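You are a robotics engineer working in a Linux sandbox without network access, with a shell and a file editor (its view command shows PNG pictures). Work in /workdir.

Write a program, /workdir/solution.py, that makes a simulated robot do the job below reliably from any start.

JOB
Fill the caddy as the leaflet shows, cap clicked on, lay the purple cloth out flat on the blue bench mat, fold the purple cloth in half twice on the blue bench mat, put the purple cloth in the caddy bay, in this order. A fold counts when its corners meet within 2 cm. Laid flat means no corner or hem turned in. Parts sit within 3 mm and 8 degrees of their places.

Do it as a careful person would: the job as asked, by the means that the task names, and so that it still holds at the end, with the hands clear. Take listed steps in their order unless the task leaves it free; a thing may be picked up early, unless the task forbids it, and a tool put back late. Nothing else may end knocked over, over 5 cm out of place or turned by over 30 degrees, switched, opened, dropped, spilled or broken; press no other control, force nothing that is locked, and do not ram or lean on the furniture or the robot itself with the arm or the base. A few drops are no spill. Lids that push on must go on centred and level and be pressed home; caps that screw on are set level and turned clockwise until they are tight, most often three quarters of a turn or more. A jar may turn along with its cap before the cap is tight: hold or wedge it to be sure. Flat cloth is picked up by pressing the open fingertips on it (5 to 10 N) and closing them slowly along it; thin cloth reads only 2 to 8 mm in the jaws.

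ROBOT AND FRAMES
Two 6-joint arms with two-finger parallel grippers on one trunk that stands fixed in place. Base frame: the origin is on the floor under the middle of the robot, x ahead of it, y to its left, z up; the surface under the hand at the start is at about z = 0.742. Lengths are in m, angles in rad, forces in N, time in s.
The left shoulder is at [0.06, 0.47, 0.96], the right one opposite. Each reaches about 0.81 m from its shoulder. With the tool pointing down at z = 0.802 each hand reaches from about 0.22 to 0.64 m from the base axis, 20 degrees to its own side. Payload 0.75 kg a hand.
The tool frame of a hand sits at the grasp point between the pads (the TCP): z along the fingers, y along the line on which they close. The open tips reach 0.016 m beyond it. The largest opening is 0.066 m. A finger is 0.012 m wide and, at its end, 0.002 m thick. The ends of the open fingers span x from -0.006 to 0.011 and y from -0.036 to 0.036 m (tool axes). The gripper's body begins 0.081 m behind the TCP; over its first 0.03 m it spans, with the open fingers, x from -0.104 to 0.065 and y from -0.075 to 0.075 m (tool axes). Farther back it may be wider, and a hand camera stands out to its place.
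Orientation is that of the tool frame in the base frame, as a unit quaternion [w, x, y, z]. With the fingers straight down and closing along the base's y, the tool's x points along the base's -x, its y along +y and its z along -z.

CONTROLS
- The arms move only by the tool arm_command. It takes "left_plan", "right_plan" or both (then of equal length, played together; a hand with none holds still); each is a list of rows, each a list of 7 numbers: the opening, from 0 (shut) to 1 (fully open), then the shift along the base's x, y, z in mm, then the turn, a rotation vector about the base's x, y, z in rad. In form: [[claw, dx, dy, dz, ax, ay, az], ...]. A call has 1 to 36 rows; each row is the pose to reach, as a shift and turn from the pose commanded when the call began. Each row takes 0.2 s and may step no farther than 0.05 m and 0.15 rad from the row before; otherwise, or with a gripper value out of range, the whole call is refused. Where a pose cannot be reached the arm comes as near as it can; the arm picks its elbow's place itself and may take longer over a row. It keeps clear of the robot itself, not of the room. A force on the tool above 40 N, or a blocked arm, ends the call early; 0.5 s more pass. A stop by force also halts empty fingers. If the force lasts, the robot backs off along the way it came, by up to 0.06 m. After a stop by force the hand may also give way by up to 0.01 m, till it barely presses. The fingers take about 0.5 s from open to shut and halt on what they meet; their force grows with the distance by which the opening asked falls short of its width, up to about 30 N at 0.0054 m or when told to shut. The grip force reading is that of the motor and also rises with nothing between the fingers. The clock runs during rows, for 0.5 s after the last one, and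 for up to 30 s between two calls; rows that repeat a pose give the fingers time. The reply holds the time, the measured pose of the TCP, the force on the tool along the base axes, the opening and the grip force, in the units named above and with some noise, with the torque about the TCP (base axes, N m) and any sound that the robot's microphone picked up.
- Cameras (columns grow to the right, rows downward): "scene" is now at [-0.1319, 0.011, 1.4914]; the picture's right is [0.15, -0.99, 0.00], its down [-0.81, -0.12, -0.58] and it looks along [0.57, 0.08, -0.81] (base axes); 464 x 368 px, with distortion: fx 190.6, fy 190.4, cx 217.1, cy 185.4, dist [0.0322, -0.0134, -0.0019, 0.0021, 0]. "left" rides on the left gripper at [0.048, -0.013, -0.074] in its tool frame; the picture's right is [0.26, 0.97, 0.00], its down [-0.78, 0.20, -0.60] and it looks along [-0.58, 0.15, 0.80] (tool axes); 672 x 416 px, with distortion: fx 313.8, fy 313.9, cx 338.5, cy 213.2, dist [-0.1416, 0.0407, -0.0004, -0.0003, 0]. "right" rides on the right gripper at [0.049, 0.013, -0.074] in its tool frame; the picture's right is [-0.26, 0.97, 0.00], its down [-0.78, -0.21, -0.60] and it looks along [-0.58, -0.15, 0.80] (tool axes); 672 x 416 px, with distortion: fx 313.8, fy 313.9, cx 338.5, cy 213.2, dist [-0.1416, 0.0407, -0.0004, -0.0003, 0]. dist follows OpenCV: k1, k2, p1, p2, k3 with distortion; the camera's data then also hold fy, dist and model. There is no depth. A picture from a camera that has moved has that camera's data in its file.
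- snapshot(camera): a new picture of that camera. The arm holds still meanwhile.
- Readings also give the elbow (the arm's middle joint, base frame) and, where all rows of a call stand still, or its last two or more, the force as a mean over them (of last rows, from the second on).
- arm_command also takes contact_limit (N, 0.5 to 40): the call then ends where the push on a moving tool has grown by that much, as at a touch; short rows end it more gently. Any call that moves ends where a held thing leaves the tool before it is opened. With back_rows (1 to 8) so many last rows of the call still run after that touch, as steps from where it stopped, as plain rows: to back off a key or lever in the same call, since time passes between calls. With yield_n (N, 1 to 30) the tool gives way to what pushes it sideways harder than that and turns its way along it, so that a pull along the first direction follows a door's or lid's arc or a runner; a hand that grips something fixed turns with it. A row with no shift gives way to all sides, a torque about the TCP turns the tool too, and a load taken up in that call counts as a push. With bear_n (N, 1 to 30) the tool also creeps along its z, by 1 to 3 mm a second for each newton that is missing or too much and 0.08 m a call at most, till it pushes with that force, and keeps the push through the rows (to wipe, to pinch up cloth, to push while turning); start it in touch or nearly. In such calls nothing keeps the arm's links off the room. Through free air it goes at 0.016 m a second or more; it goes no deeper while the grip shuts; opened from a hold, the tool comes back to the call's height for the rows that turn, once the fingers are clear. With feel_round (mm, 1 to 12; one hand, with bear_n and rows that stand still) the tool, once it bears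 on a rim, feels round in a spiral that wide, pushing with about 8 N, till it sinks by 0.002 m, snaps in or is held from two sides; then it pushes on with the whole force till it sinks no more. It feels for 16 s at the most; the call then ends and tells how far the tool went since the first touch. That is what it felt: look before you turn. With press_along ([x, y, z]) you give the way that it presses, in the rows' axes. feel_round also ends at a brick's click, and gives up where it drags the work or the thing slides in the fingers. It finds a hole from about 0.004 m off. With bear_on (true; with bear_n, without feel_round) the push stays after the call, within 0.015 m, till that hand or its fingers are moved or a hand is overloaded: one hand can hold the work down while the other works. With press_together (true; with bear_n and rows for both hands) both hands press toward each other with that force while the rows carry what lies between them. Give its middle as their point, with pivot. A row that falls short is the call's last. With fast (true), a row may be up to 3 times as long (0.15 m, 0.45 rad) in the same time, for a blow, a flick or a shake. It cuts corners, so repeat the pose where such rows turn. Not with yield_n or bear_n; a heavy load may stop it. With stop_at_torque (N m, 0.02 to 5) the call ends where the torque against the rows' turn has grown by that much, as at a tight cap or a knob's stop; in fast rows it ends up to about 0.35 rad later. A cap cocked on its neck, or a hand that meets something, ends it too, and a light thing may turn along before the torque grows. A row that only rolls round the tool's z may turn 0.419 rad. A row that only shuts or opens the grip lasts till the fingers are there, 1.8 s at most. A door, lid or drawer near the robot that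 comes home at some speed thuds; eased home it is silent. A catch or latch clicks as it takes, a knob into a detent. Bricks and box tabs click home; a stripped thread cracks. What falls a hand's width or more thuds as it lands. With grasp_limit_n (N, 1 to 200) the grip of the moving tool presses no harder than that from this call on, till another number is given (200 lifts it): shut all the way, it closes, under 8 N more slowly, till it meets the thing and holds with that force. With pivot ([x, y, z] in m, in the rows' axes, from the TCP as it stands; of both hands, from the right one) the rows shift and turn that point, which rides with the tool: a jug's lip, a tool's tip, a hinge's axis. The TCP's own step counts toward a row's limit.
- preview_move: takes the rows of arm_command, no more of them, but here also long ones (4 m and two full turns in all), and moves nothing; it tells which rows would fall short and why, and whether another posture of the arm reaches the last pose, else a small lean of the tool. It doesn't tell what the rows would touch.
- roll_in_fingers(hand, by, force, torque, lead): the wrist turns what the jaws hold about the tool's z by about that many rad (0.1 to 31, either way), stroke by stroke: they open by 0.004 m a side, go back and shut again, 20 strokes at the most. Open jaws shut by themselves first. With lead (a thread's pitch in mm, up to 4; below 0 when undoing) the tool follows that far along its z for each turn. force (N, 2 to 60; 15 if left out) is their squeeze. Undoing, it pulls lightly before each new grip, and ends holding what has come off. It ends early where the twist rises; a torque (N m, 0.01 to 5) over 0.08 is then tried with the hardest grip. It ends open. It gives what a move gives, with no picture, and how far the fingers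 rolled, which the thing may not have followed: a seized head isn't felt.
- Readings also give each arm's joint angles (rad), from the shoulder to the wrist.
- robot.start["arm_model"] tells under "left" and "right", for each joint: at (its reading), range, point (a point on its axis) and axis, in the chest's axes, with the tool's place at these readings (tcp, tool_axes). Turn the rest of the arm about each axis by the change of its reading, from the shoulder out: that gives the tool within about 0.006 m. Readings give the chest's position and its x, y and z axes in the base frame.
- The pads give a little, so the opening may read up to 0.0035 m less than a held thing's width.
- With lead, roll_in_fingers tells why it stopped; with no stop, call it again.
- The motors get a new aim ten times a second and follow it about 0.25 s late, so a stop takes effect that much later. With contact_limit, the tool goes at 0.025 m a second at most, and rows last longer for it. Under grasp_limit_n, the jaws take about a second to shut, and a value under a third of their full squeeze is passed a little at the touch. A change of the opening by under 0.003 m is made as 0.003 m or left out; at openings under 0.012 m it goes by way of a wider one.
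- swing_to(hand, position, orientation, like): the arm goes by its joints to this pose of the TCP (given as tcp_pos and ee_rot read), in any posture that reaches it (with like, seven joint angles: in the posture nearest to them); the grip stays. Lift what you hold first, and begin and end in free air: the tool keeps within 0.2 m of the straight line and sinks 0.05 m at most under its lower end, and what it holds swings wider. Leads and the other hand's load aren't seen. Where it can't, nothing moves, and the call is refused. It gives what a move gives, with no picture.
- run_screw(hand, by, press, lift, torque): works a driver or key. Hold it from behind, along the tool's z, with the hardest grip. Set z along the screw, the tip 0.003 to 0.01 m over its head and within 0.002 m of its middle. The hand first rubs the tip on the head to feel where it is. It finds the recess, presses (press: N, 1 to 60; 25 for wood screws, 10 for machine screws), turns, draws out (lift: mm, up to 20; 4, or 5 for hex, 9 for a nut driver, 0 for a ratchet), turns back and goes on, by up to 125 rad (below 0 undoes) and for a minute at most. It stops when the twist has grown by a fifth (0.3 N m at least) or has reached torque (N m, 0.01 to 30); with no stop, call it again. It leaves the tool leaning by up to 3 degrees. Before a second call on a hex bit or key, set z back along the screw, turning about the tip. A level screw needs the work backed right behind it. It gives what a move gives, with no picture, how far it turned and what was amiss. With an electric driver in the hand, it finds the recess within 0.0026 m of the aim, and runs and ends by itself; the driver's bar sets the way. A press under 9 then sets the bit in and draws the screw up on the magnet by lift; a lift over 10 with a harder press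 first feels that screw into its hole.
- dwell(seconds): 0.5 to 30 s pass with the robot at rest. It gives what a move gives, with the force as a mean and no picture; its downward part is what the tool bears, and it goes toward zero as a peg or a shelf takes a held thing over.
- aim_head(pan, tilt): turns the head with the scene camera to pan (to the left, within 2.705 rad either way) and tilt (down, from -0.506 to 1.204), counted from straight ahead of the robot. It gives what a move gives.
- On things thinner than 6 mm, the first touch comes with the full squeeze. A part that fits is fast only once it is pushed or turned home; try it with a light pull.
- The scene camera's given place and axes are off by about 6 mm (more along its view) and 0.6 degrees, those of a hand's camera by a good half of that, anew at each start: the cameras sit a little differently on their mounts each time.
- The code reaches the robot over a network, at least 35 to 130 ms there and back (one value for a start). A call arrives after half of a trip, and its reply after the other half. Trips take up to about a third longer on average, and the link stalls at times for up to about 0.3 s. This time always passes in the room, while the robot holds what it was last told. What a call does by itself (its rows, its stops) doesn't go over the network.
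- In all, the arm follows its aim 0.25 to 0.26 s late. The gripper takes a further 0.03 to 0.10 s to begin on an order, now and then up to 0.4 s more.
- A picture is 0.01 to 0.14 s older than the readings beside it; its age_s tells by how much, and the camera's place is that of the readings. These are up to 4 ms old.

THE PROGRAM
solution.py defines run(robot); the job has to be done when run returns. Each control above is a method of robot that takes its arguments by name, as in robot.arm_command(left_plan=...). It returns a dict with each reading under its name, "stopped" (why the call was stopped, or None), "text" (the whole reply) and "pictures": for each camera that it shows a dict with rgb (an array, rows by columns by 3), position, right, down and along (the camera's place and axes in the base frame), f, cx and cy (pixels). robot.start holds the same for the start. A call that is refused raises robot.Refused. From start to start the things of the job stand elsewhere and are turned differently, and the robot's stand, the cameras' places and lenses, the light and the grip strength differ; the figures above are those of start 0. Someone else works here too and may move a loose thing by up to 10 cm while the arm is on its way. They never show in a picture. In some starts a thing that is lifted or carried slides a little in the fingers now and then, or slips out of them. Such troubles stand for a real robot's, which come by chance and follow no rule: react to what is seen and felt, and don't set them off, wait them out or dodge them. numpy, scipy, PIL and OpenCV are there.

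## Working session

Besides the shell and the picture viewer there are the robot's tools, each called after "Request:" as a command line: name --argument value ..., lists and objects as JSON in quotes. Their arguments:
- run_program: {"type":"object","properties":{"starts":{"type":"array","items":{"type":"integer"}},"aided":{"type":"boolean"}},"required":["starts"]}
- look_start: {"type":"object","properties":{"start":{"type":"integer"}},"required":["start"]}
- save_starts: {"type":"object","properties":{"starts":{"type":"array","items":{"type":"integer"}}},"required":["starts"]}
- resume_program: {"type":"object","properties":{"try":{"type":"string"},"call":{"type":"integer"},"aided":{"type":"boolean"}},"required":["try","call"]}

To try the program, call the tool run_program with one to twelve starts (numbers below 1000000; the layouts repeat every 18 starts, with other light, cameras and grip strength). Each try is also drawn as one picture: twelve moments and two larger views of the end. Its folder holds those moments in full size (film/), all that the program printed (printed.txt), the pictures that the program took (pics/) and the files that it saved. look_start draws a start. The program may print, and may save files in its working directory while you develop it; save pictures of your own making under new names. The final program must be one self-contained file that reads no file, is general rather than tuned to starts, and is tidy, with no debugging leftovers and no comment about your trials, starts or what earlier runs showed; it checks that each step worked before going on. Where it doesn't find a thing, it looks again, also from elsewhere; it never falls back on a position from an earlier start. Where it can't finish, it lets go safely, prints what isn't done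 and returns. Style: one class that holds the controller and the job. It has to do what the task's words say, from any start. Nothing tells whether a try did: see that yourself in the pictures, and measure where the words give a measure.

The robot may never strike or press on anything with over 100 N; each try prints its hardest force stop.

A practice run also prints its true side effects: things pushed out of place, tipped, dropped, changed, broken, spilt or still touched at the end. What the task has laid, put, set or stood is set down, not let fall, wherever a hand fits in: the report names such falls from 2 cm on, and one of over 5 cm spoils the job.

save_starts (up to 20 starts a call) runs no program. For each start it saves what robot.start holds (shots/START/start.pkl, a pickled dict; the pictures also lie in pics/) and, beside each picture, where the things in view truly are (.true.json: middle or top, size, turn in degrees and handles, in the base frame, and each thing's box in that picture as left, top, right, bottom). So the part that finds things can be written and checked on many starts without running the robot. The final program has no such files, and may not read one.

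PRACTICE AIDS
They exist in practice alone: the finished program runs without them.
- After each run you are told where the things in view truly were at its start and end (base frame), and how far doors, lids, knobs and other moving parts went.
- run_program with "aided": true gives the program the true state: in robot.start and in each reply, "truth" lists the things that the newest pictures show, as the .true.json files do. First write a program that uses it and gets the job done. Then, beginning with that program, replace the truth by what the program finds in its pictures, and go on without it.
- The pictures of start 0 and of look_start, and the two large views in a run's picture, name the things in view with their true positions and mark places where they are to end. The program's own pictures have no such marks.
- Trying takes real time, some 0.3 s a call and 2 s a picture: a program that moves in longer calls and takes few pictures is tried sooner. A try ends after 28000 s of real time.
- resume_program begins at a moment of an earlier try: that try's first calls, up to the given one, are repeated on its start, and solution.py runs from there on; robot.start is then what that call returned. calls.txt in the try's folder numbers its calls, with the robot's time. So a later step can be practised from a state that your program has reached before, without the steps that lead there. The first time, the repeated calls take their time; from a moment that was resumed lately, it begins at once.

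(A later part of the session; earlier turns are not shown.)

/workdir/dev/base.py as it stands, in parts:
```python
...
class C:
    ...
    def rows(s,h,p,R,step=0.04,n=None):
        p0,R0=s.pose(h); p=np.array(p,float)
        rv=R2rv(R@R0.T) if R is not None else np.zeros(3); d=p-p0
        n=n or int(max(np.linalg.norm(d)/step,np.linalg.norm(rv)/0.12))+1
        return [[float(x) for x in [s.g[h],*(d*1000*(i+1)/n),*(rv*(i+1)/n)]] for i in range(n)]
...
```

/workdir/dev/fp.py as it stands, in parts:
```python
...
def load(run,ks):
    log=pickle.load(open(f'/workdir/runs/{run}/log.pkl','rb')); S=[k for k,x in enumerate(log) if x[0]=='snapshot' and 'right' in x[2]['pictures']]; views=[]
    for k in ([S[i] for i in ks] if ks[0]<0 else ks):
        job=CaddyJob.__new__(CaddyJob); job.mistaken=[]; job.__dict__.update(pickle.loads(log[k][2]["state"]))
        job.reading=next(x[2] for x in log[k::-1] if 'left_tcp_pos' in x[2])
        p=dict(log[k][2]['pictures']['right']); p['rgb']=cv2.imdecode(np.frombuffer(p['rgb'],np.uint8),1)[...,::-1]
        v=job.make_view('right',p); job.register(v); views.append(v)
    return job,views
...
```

View /workdir/runs/137_start517/film.png

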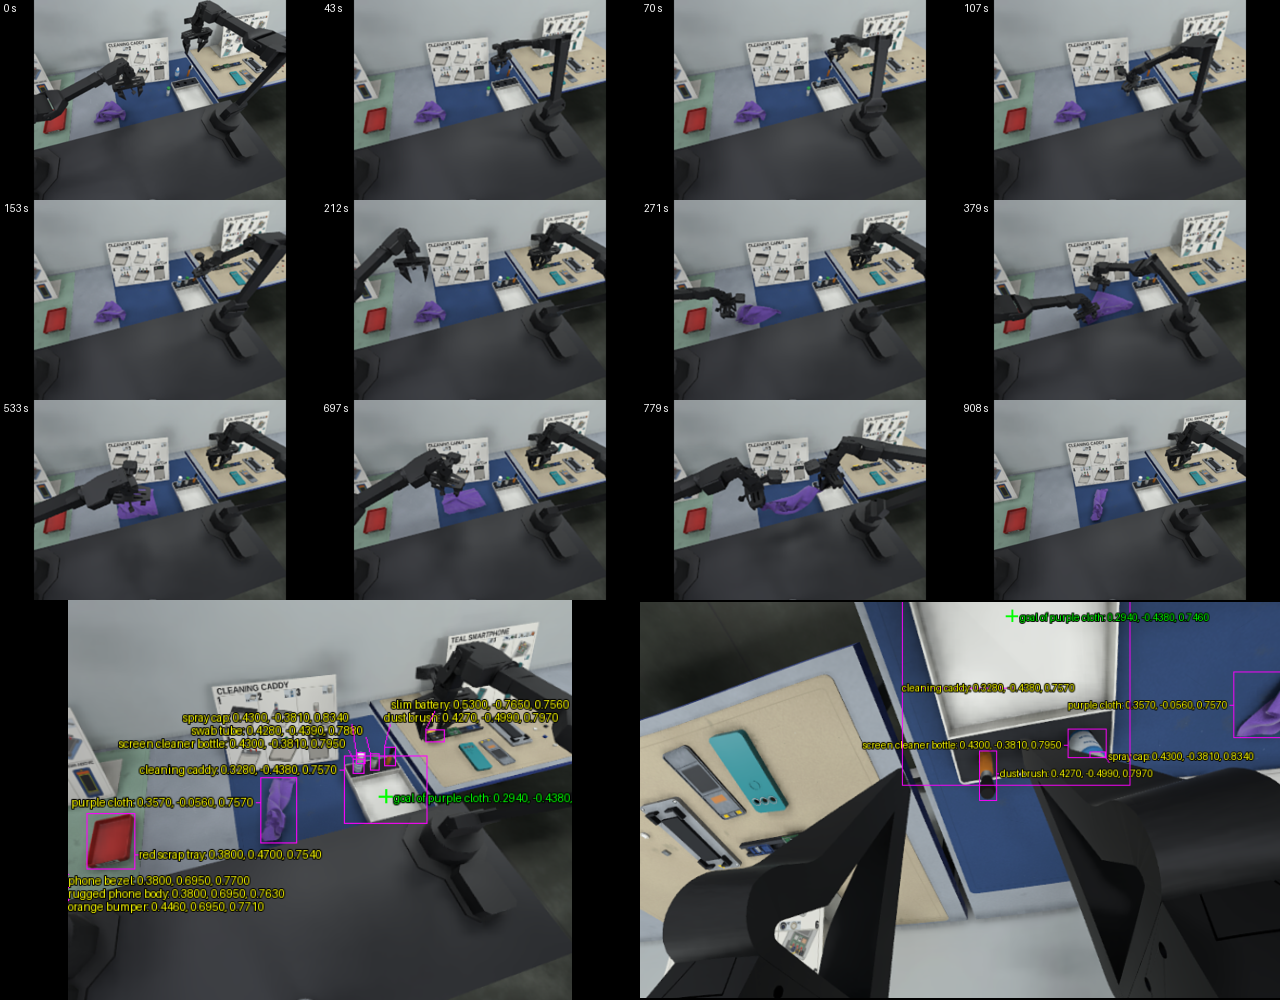

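```bash
cd /workdir; cat > dev/seq.py <<'EOF'
import sys,glob,json,os,re
import numpy as np, cv2
# top-down views from the pictures' own camera data
def ortho(f,low=(0.12,-0.30),high=(0.66,0.30),cell=0.0024):
    j=json.load(open(f[:-3]+'json')); im=cv2.imread(f)
    x,y=np.meshgrid(np.arange(high[0],low[0],-cell),np.arange(high[1],low[1],-cell),indexing='ij')
    P=np.stack([x,y,np.full_like(x,0.744)],-1)-j['position']; L=P@np.c_[j['right'],j['down'],j['along']]
    u=L[...,:2]/np.maximum(L[...,2:],1e-3); r2=(u**2).sum(-1,keepdims=True); u=np.where(r2<4,u*(1+r2*(j['dist'][0]+r2*j['dist'][1])),99)
    return cv2.remap(im,(u*(j['f'],j['fy'])+(j['cx'],j['cy'])).astype(np.float32),None,cv2.INTER_LINEAR),j
d=sys.argv[1]; t0=float(sys.argv[2]); t1=float(sys.argv[3]) if len(sys.argv)>3 else 1e9
T={int(l.split()[0]):float(l.split()[1]) for l in open(d+'/calls.txt') if l[0].isdigit()}
fs=sorted(glob.glob(d+'/pics/*.png')); ims=[]; last=None
snaps=[int(l.split()[0]) for l in open(d+'/calls.txt') if 'snapshot' in l]
fs=[f for f in fs if not os.path.basename(f).startswith('000')]
for f,c in zip(fs,snaps):
    if not t0<=T[c]<=t1 or 'scene' in f: continue
    im,j=ortho(f)
    if j['position'][2]<0.98 and len(sys.argv)<5: continue
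    cv2.putText(im,f"{c} {T[c]:.0f}s {os.path.basename(f)[:5]}",(2,12),0,0.45,(0,255,255),1); ims.append(im)
cols=7
while len(ims)%cols: ims.append(0*ims[0])
cv2.imwrite(f'pics/seq_{d[-3:]}.png',np.vstack([np.hstack(ims[i:i+cols]) for i in range(0,len(ims),cols)]))
EOF
python3 dev/seq.py runs/137_start517 230 850; python3 dev/seq.py runs/137_start518 230; python3 dev/seq.py runs/137_start515 400; python3 dev/seq.py runs/137_start525 400
```

```text
(no output)
```

View /workdir/pics/seq_517.png

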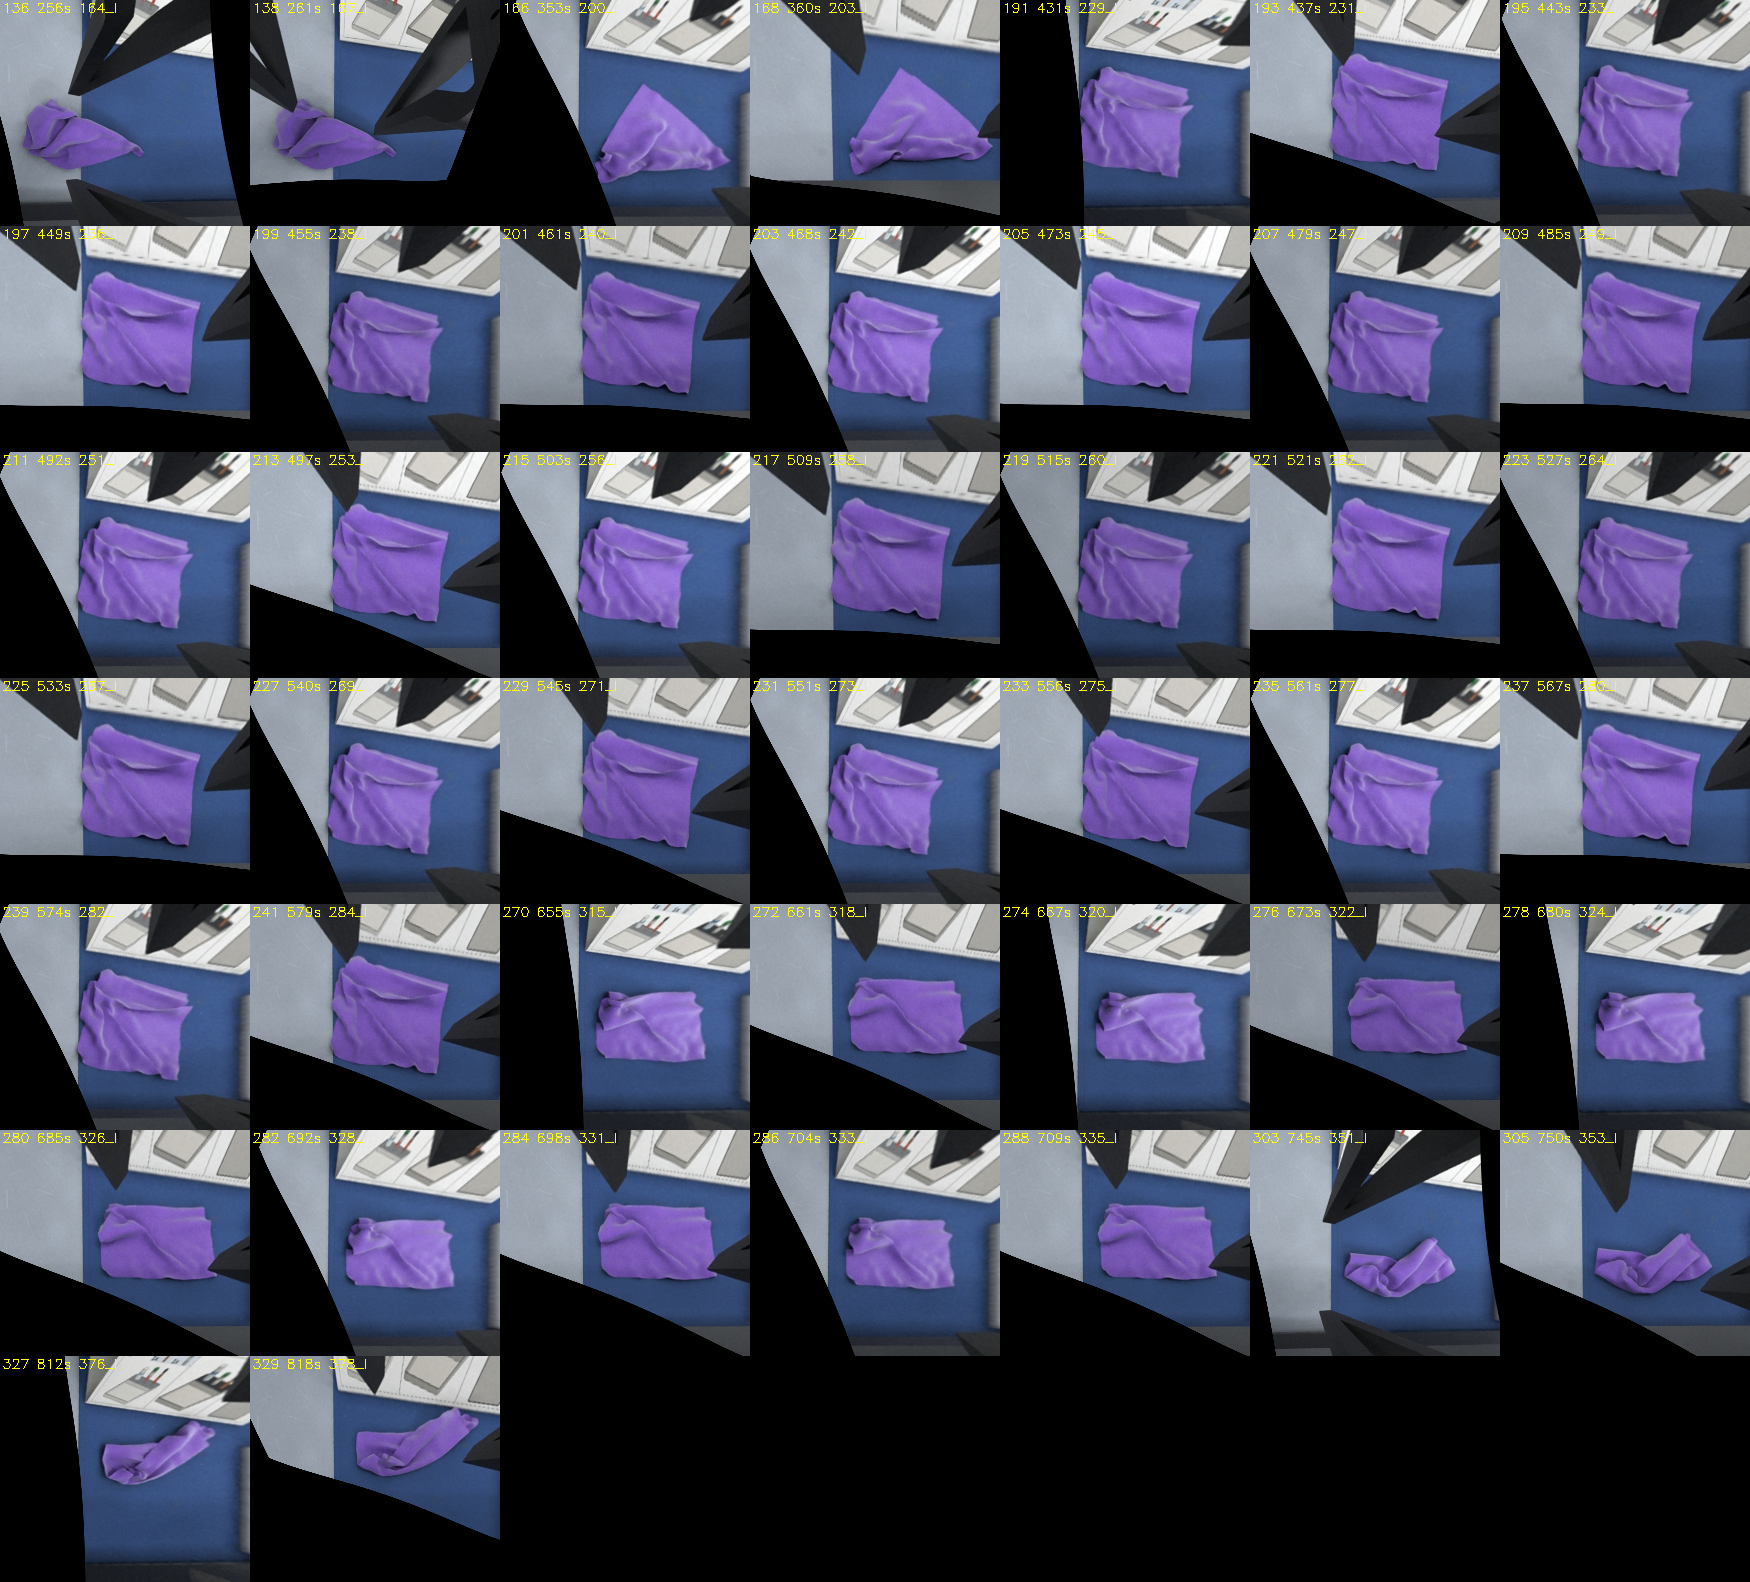

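View /workdir/pics/seq_518.png

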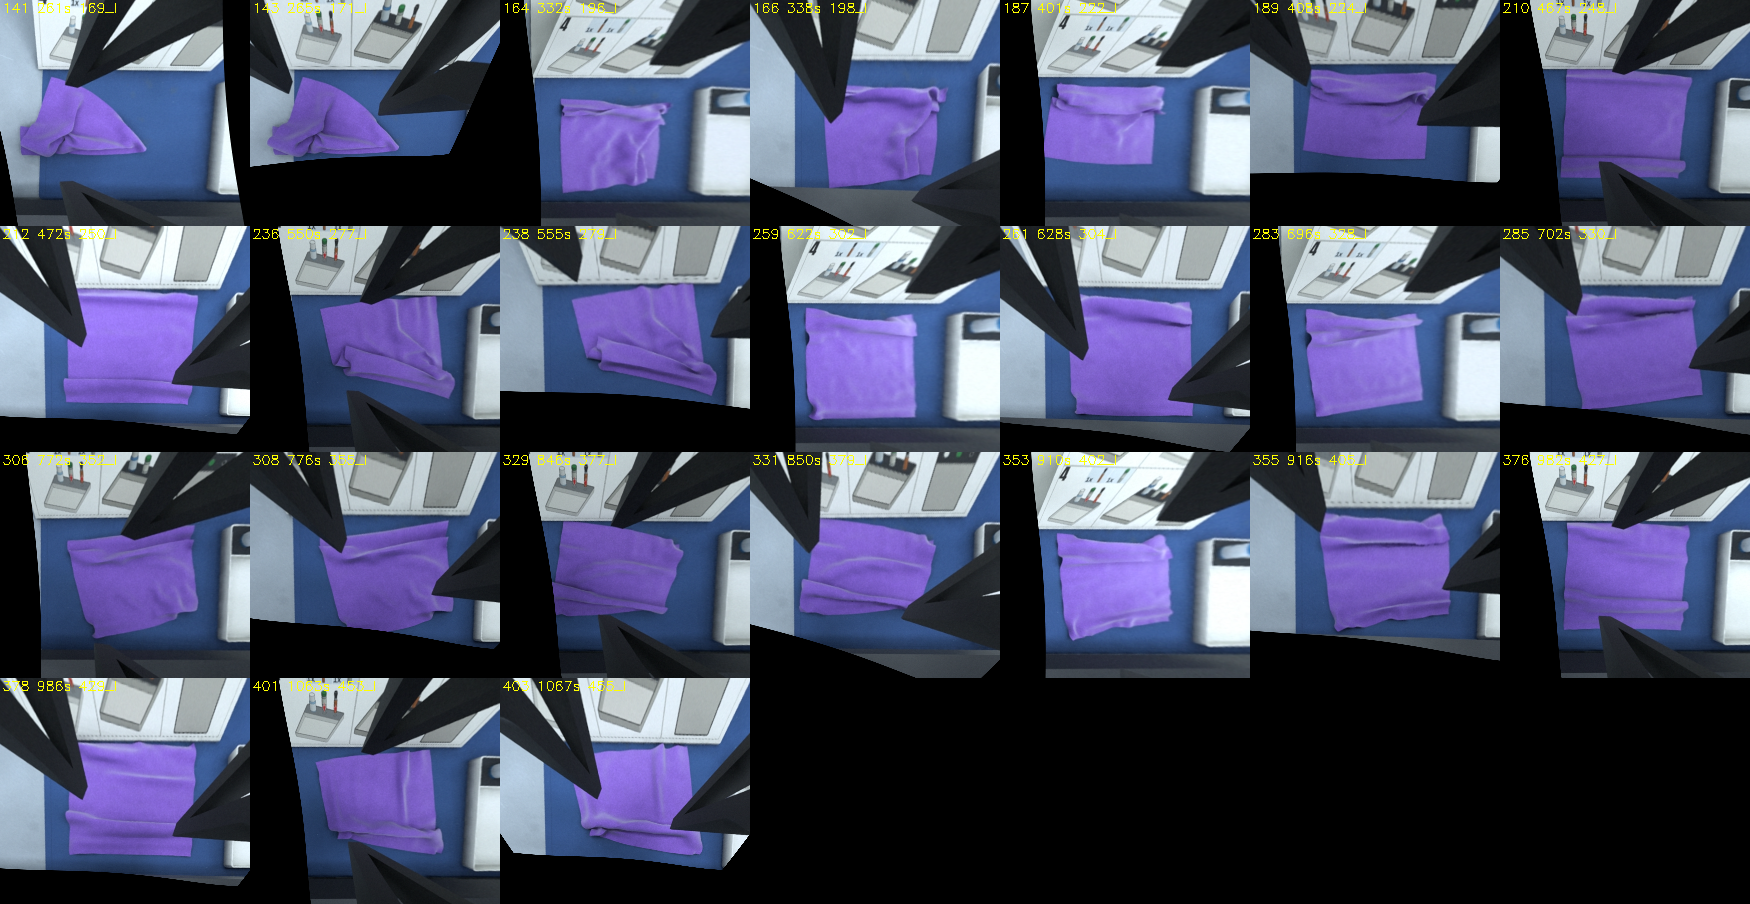

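View /workdir/pics/seq_515.png

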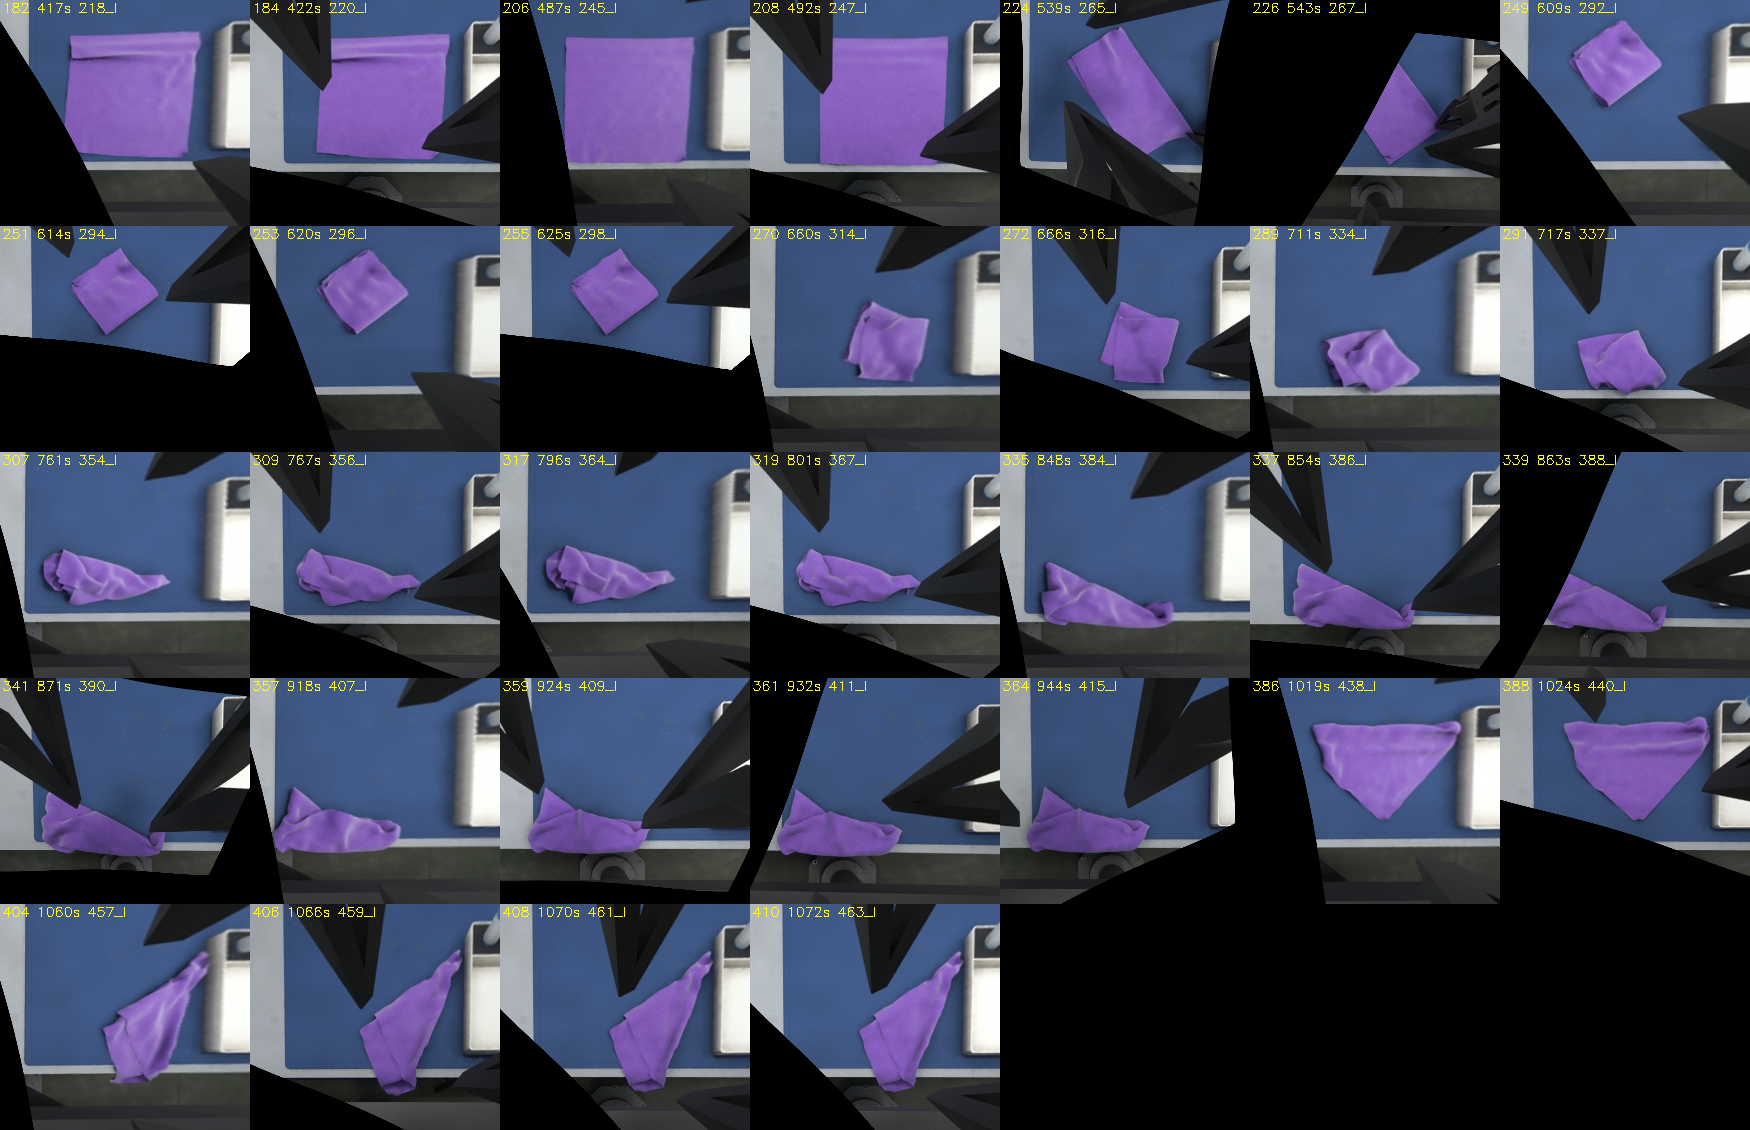

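View /workdir/pics/seq_525.png

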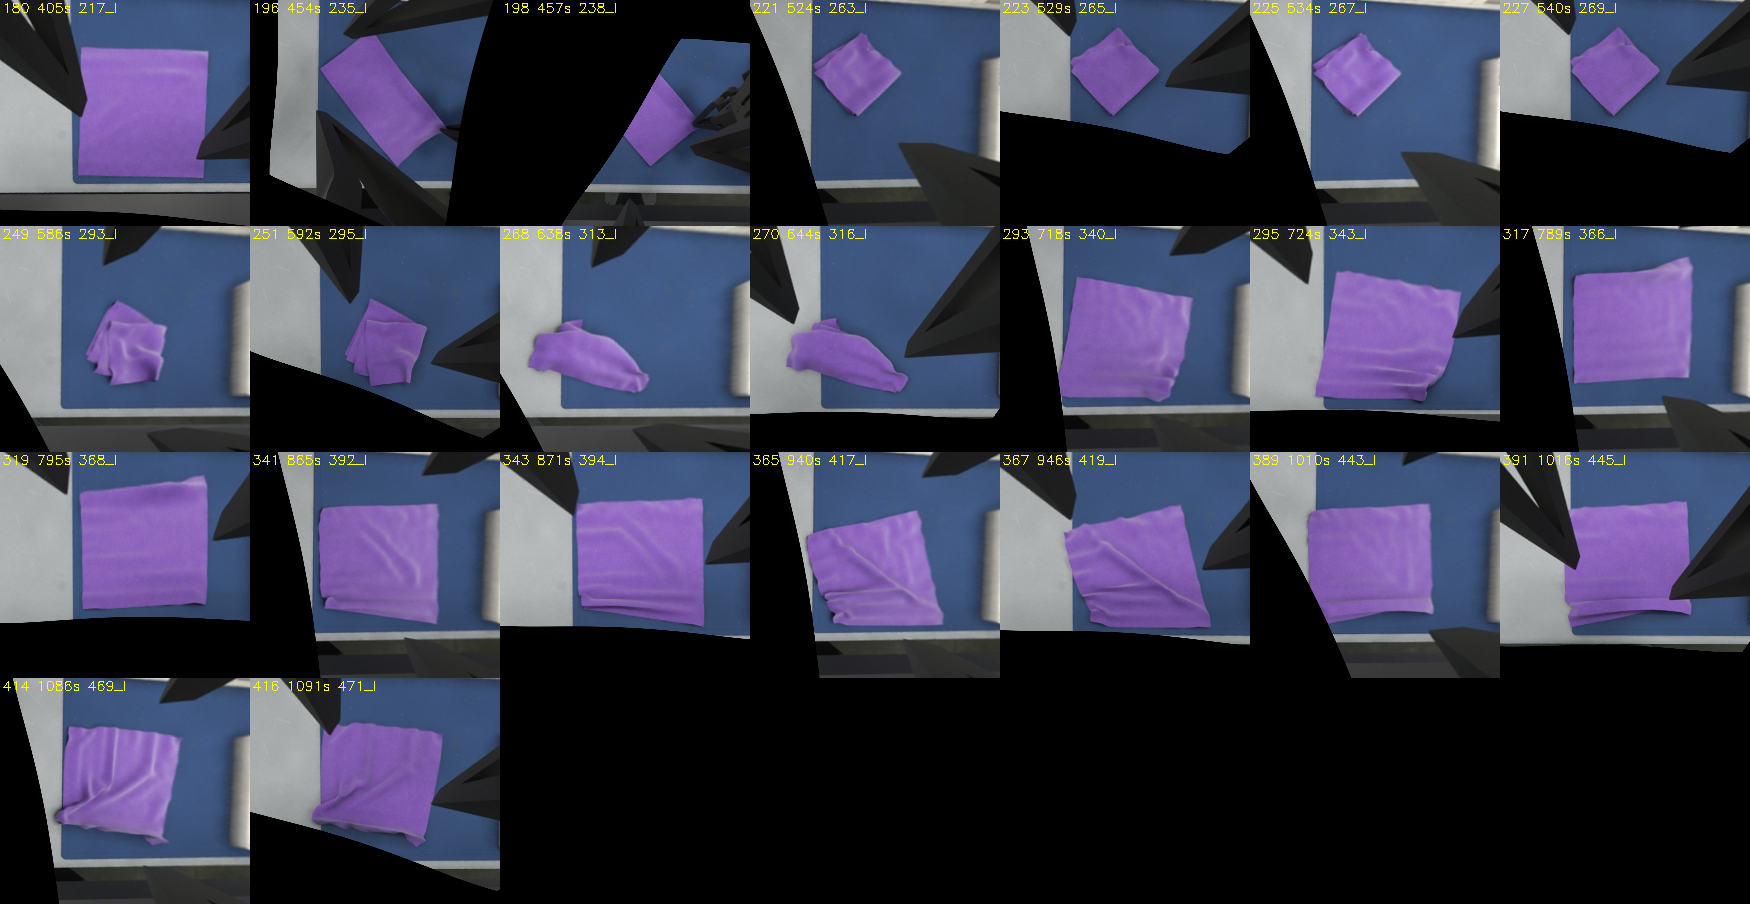

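```bash
cd /workdir; grep -H "PHASE\|ACT short\|ACT stayed\|MISMATCH half" runs/13[45]_start*/log.txt | sed 's/runs.//; s/.log.txt//; s/_start//' | cut -c1-150; grep -h "LAYERS\|MISMATCH\|uv" runs/136*/log.txt
cat > dev/pk.py <<'EOF'
import sys,glob,json,os
import numpy as np, cv2
def ortho(f,c,half=0.125,cell=0.0007,z=0.748):
    j=json.load(open(f[:-3]+'json')); im=cv2.imread(f)
    x,y=np.meshgrid(np.arange(c[0]+half,c[0]-half,-cell),np.arange(c[1]+half,c[1]-half,-cell),indexing='ij')
    P=np.stack([x,y,np.full_like(x,z)],-1)-j['position']; L=P@np.c_[j['right'],j['down'],j['along']]
    u=L[...,:2]/np.maximum(L[...,2:],1e-3); r2=(u**2).sum(-1,keepdims=True); u=np.where(r2<4,u*(1+r2*(j['dist'][0]+r2*j['dist'][1])),99)
    return cv2.remap(im,(u*(j['f'],j['fy'])+(j['cx'],j['cy'])).astype(np.float32),None,cv2.INTER_CUBIC)
def centred(f):
    im=ortho(f,(0.4,-0.1),0.4,0.004).astype(float); m=(im[...,2]>im[...,1]*1.15)&(im[...,0]>im[...,1]*1.3); i=np.argwhere(m).mean(0)
    o=ortho(f,np.array((0.8,0.3))-i*0.004).astype(np.float32); g=o[...,2]; 
    return np.clip(o+2.0*(o-cv2.GaussianBlur(o,(0,0),4)),0,255).astype(np.uint8)[:356,:356]
run=sys.argv[1]; rows=[]
for s in sys.argv[2:]:
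    d=f'runs/{run}_start{s}'; fs=sorted(glob.glob(d+'/pics/*.png'))
    L=[f for f in fs if 'left' in f][-2:]; R=[f for f in fs if 'right' in f][-1:]
    ims=[centred(f) for f in L[:1]+R]
    cv2.putText(ims[0],s,(2,14),0,0.6,(0,255,255),1); rows.append(np.vstack(ims))
cv2.imwrite('pics/a.png',np.vstack([np.hstack(rows[i:i+4]) for i in range(0,len(rows),4)]))
EOF
python3 dev/pk.py 137 514 516 519 520 521 522 523 524
```

```text
134490:MISMATCH half 0.298 [0.165 0.154] [3, 4, 293, 293, 293, 293] z [3, 9, 6, 1]
134490:PHASE half (-247, -25, 172) (-1, -1, 3) (-296, -1, 9) (-295, 2, 6) (-2, 1, 1)
134492:MISMATCH half 0.302 [0.164 0.155] [5, 12, 296, 298, 299, 300] z [0, 5, 1, 1]
134492:PHASE half (-255, -31, 184) (-3, -1, 0) (-301, -2, 5) (-303, 1, 1) (-5, 10, 1)
134493:MISMATCH half 0.304 [0.16  0.155] [5, 6, 296, 296, 297, 297] z [2, 4, 1, 1]
134493:PHASE half (-311, -11, 168) (-7, -9, 2) (-304, -6, 4) (-303, -2, 1) (-6, -3, 1)
134493:PHASE raised (40, 28, 47) (284, -16, 1) (34, 17, 62) (31, 15, 59) (287, -10, 1)
134493:ACT stayed 0.0 0.93 0.0031
134494:MISMATCH half 0.301 [0.161 0.152] [6, 8, 297, 297, 299, 299] z [2, 5, 1, 1]
134494:PHASE half (-272, -10, 167) (-3, -1, 2) (-302, -1, 5) (-300, 2, 1) (-3, 7, 1)
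134494:PHASE raised (42, 25, 49) (293, -7, 3) (36, 17, 62) (35, 14, 59) (294, 2, 1)
134494:ACT stayed 0.0 0.46 0.0032
134494:PHASE held (-40, 23, 22) (-8, -6, 2) (-35, 9, 35) (-41, 13, 37) (-8, 2, 1)
134494:PHASE gone (-22, 3, 71) (-7, -5, 2) (-14, -10, 9) (-27, -6, 18) (-8, 2, 1)
134495:MISMATCH half 0.302 [0.162 0.15 ] [6, 10, 297, 298, 298, 299] z [1, 5, 1, 1]
134495:PHASE half (-307, -18, 171) (3, 1, 1) (-294, 1, 5) (-296, 5, 1) (2, 11, 1)
134495:PHASE raised (41, 33, 45) (294, -6, 2) (42, 30, 56) (36, 22, 54) (290, 2, 1)
134495:ACT stayed 0.0 0.25 0.0026
134495:PHASE held (-43, 28, 20) (-9, -6, 2) (-33, 22, 30) (-40, 27, 38) (-13, 2, 1)
134495:PHASE gone (-17, 4, 64) (-8, -4, 3) (-8, -5, 18) (-22, -1, 24) (-13, 2, 1)
134497:MISMATCH half 0.301 [0.162 0.157] [4, 6, 298, 298, 298, 299] z [2, 5, 3, 1]
134497:PHASE half (-308, -10, 176) (2, 10, 2) (-296, 6, 5) (-296, 9, 3) (2, 17, 1)
134497:PHASE raised (41, 30, 57) (293, 5, 2) (44, 37, 77) (39, 31, 69) (291, 9, 1)
134497:ACT stayed 0.0 0.17 0.0023
134497:PHASE held (-41, 25, 20) (-7, 6, 3) (-23, 19, 28) (-33, 26, 34) (-9, 10, 1)
134497:PHASE gone (-13, 5, 66) (-6, 6, 3) (-8, 2, 6) (-19, 3, 5) (-9, 10, 1)
134498:MISMATCH half 0.305 [0.161 0.157] [5, 6, 295, 299, 299, 302] z [3, 5, 1, 1]
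134498:PHASE half (-310, -9, 180) (1, 1, 3) (-298, 1, 5) (-303, 4, 1) (-3, 4, 1)
134498:PHASE raised (44, 29, 48) (299, -5, 2) (44, 25, 64) (40, 19, 61) (295, -3, 1)
134498:ACT stayed 0.0 0.54 0.0029
134498:PHASE held (-42, 28, 16) (-8, -3, 3) (-31, 19, 27) (-38, 22, 33) (-13, -1, 1)
134498:PHASE gone (-9, -2, 57) (-7, -4, 3) (-11, -5, 10) (-19, -6, 12) (-13, -1, 1)
134499:MISMATCH half 0.313 [0.162 0.153] [13, 18, 287, 298, 300, 311] z [2, 4, 4, 1]
134499:PHASE half (-260, -30, 179) (1, -2, 2) (-299, -1, 4) (-310, 13, 4) (-12, -2, 1)
134500:MISMATCH half 0.300 [0.159 0.159] [5, 6, 293, 294, 299, 300] z [1, 3, 1, 1]
134500:PHASE half (-212, 1, 163) (3, 2, 1) (-290, 3, 3) (-296, 4, 1) (4, 7, 1)
134501:MISMATCH half 0.301 [0.164 0.156] [3, 5, 296, 298, 299, 301] z [2, 5, 2, 1]
134501:PHASE half (-249, -22, 171) (-3, 5, 2) (-301, 4, 5) (-304, 7, 2) (-5, 7, 1)
135502:MISMATCH half 0.309 [0.161 0.153] [14, 17, 286, 298, 298, 309] z [2, 3, 2, 1]
135502:PHASE half (-309, -16, 181) (-5, 13, 2) (-302, 0, 3) (-314, 8, 2) (-16, -1, 1)
135502:PHASE raised (40, 27, 53) (295, 7, 2) (29, 21, 57) (27, 20, 63) (289, 0, 1)
135502:ACT stayed 0.0 0.01 0.0031
135502:ACT short 0.03
135502:PHASE held (-35, 29, 21) (-14, 6, 3) (-36, 24, 30) (-34, 23, 33) (-21, -1, 1)
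135502:PHASE gone (-10, 6, 66) (-14, 5, 3) (-14, -1, 12) (-13, 2, 14) (-21, -1, 1)
135502:PHASE patted (-25, 15, 78) (-14, 6, 3) (-13, -3, 5) (-14, 1, 7) (-21, -1, 1)
135503:MISMATCH half 0.302 [0.16  0.154] [6, 6, 295, 295, 298, 298] z [2, 4, 1, 1]
135503:PHASE half (-264, -29, 245) (-4, 4, 2) (-302, 2, 4) (-299, 7, 1) (-4, 10, 1)
135503:PHASE raised (42, 25, 48) (291, -2, 2) (44, 29, 66) (35, 20, 60) (291, 5, 1)
135503:ACT stayed 0.0 0.34 0.003
135503:ACT short 0.03
135503:PHASE held (-32, 30, 22) (-12, 0, 3) (-21, 13, 12) (-28, 25, 33) (-12, 6, 1)
135503:PHASE gone (-12, 9, 66) (-12, -1, 2) (-17, 4, 4) (-23, 10, 25) (-12, 6, 1)
135503:PHASE patted (-26, 16, 78) (-12, -1, 2) (-18, 0, 4) (-23, 6, 12) (-12, 6, 1)
135505:MISMATCH half 0.302 [0.158 0.154] [4, 8, 294, 295, 298, 299] z [5, 4, 1, 1]
135505:PHASE half (-305, -6, 173) (-3, 0, 5) (-301, 1, 4) (-302, 3, 1) (-7, 6, 1)
135505:PHASE raised (42, 30, 48) (289, -4, 5) (39, 28, 64) (35, 23, 63) (286, 1, 1)
135505:ACT stayed 0.0 0.45 0.0026
135505:ACT short 0.03
135505:PHASE held (-35, 29, 20) (-15, -5, 7) (-27, 23, 35) (-34, 27, 41) (-19, 0, 1)
135505:PHASE gone (-9, 7, 67) (-16, -7, 3) (-1, -8, 8) (-9, -6, 12) (-18, -1, 1)
135505:PHASE patted (-26, 15, 75) (-16, -7, 2) (0, -9, 4) (-10, -10, 8) (-18, -1, 1)
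135506:MISMATCH half 0.303 [0.161 0.154] [6, 6, 296, 297, 298, 299] z [2, 8, 5, 1]
135506:PHASE half (-305, -17, 167) (-2, 1, 2) (-299, 1, 8) (-297, 6, 5) (0, 6, 1)
135506:PHASE raised (39, 30, 56) (291, -2, 2) (41, 32, 76) (39, 28, 70) (291, 1, 1)
135506:ACT stayed 0.0 0.69 0.0026
135506:ACT short 0.03
135506:PHASE held (-36, 28, 21) (-12, -4, 2) (-20, 14, 34) (-27, 22, 35) (-12, -1, 1)
135506:PHASE gone (-10, 8, 68) (-11, -1, 3) (1, -7, 1) (-10, -5, 10) (-13, 0, 1)
135506:PHASE patted (-24, 14, 80) (-11, -1, 2) (1, -9, 1) (-11, -9, 3) (-13, 0, 1)
135507:MISMATCH half 0.310 [0.16  0.157] [11, 21, 291, 298, 299, 307] z [3, 3, 3, 1]
135507:PHASE half (-287, -16, 173) (-1, 5, 3) (-299, -1, 3) (-307, 18, 3) (-8, 13, 1)
135507:PHASE raised (42, 26, 56) (299, -2, 3) (40, 23, 70) (45, 28, 70) (298, 13, 1)
135507:ACT stayed 0.0 0.39 0.0017
135507:ACT short 0.03
135507:PHASE held (-35, 27, 22) (-8, -1, 3) (-31, 23, 34) (-25, 17, 27) (-8, 13, 1)
135507:PHASE gone (-13, 8, 68) (-6, 4, 6) (-8, -1, 8) (-11, 14, 16) (-8, 16, 1)
135507:PHASE patted (-25, 14, 79) (-6, 4, 5) (-8, -1, 7) (-10, 13, 7) (-8, 16, 1)
135508:MISMATCH half 0.310 [0.158 0.001] [10, 25, 283, 293, 299, 309] z [1, 3, 3, 1]
135508:PHASE half (-248, -9, 160) (1, -1, 1) (-292, -1, 3) (-307, 18, 3) (-8, 0, 1)
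135508:PHASE raised (46, 29, 59) (307, -6, 2) (47, 27, 63) (43, 23, 60) (301, -2, 1)
135508:ACT stayed 0.0 0.44 0.0023
135508:ACT short 0.03
135508:PHASE held (-36, 27, 27) (-3, -3, 2) (-30, 21, 32) (-34, 25, 36) (-9, -1, 1)
135508:PHASE gone (-14, 4, 74) (-4, -4, 2) (-3, -5, 13) (-9, -1, 15) (-10, 0, 1)
135508:PHASE patted (-25, 14, 80) (-4, -4, 2) (-2, -6, 8) (-8, -4, 10) (-10, 0, 1)
135509:MISMATCH half 0.301 [0.162 0.159] [5, 7, 295, 298, 298, 301] z [2, 3, 1, 1]
135509:PHASE half (-255, -19, 181) (6, 4, 2) (-292, 2, 3) (-295, 6, 1) (4, 11, 1)
135509:PHASE raised (41, 31, 54) (295, -4, 2) (43, 28, 69) (41, 24, 69) (293, 2, 1)
135509:ACT stayed 0.0 0.49 0.0033
135509:ACT short 0.03
135509:PHASE held (-33, 28, 23) (-5, -3, 2) (-16, 15, 32) (-22, 19, 39) (-8, 4, 1)
135509:PHASE gone (-10, 8, 71) (-5, -3, 2) (-1, -7, 3) (-5, 0, 10) (-8, 4, 1)
135509:PHASE patted (-25, 17, 73) (-5, -2, 2) (-1, -9, 1) (-4, -5, 4) (-8, 5, 1)
135510:MISMATCH half 0.302 [0.16  0.154] [3, 3, 297, 297, 298, 298] z [2, 6, 4, 0]
135510:PHASE half (-253, -22, 166) (-2, -4, 2) (-300, -3, 6) (-299, 0, 4) (-3, -3, 0)
135510:PHASE raised (44, 25, 46) (297, -6, 2) (43, 19, 65) (39, 12, 55) (295, -5, 0)
135510:ACT stayed 0.0 0.87 0.0024
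135510:ACT short 0.03
135510:PHASE held (-34, 29, 24) (-6, -7, 2) (-22, 12, 39) (-32, 19, 40) (-9, -6, 1)
135510:PHASE gone (-10, 10, 71) (-7, -7, 1) (10, -10, 4) (-2, -4, 27) (-10, -5, -1)
135510:PHASE patted (-25, 16, 75) (-7, -7, 1) (10, -10, 1) (1, -12, 7) (-10, -5, -1)
135511:MISMATCH half 0.306 [0.164 0.155] [3, 6, 294, 296, 297, 298] z [2, 10, 6, 1]
135511:PHASE half (-309, -15, 165) (-7, -9, 2) (-305, -5, 10) (-304, 0, 6) (-10, -7, 1)
135511:PHASE raised (44, 25, 58) (292, -10, 2) (51, 23, 74) (40, 20, 70) (288, -9, 1)
135511:ACT stayed 0.0 0.67 0.0072
135511:ACT short 0.03
135511:PHASE held (-37, 28, 21) (-16, -12, 2) (-133, 54, 3) (-25, 13, 30) (-19, -11, 1)
135511:PHASE gone (-15, 11, 70) (-16, -12, 2) (-133, 54, 3) (-16, 9, 13) (-19, -11, 1)
135511:PHASE patted (-25, 14, 80) (-17, -14, 3) (-133, 54, 3) (-19, 7, 5) (-19, -11, 1)
135513:MISMATCH half 0.303 [0.16  0.156] [4, 4, 297, 299, 300, 301] z [3, 4, 1, 1]
135513:PHASE half (-305, -8, 178) (2, 0, 3) (-297, 4, 4) (-299, 6, 1) (1, 3, 1)
135513:PHASE raised (41, 28, 49) (295, -7, 2) (43, 26, 62) (36, 19, 59) (291, -7, 1)
135513:ACT stayed 0.0 0.65 0.0026
135513:ACT short 0.03
135513:PHASE held (-37, 30, 20) (-11, -7, 2) (-24, 23, 31) (-32, 31, 39) (-15, -6, 1)
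135513:PHASE gone (-10, 7, 64) (-9, -6, 4) (10, 12, 8) (-7, 0, 31) (-15, -6, 1)
135513:PHASE patted (-25, 17, 80) (-9, -6, 3) (10, 17, 9) (1, 0, 8) (-15, -6, 1)
LAYERS start 86 14 [(168, 12, 2), (181, 11, 1), (172, 18, 2), (166, 12, 1)] 0.0027
LAYERS a 47 90 [(134, -12, 2), (148, -12, 1), (140, -4, 3), (132, -10, 1)] 0.0027
LAYERS b 71 89 [(137, -5, 2), (152, -4, 1), (144, 3, 1), (136, -4, 1)] 0.0027
LAYERS over 73 50 [(159, -24, 6), (173, -30, 5), (168, -24, 6), (160, -21, 5)] 0.0027
LAYERS down 69 25 [(167, -19, 6), (181, -26, 5), (177, -19, 6), (168, -16, 5)] 0.0027
MISMATCH stowed 0.006 0.24 [5, 7, 9, 10, 14, 16] z [6, 5, 6, 5]
   uv [(35, 76, 6), (45, 86, 5), (38, 85, 6), (31, 78, 5)]
MISMATCH end [5, 7, 9, 10, 14, 16] z [6, 5, 6, 5]
```

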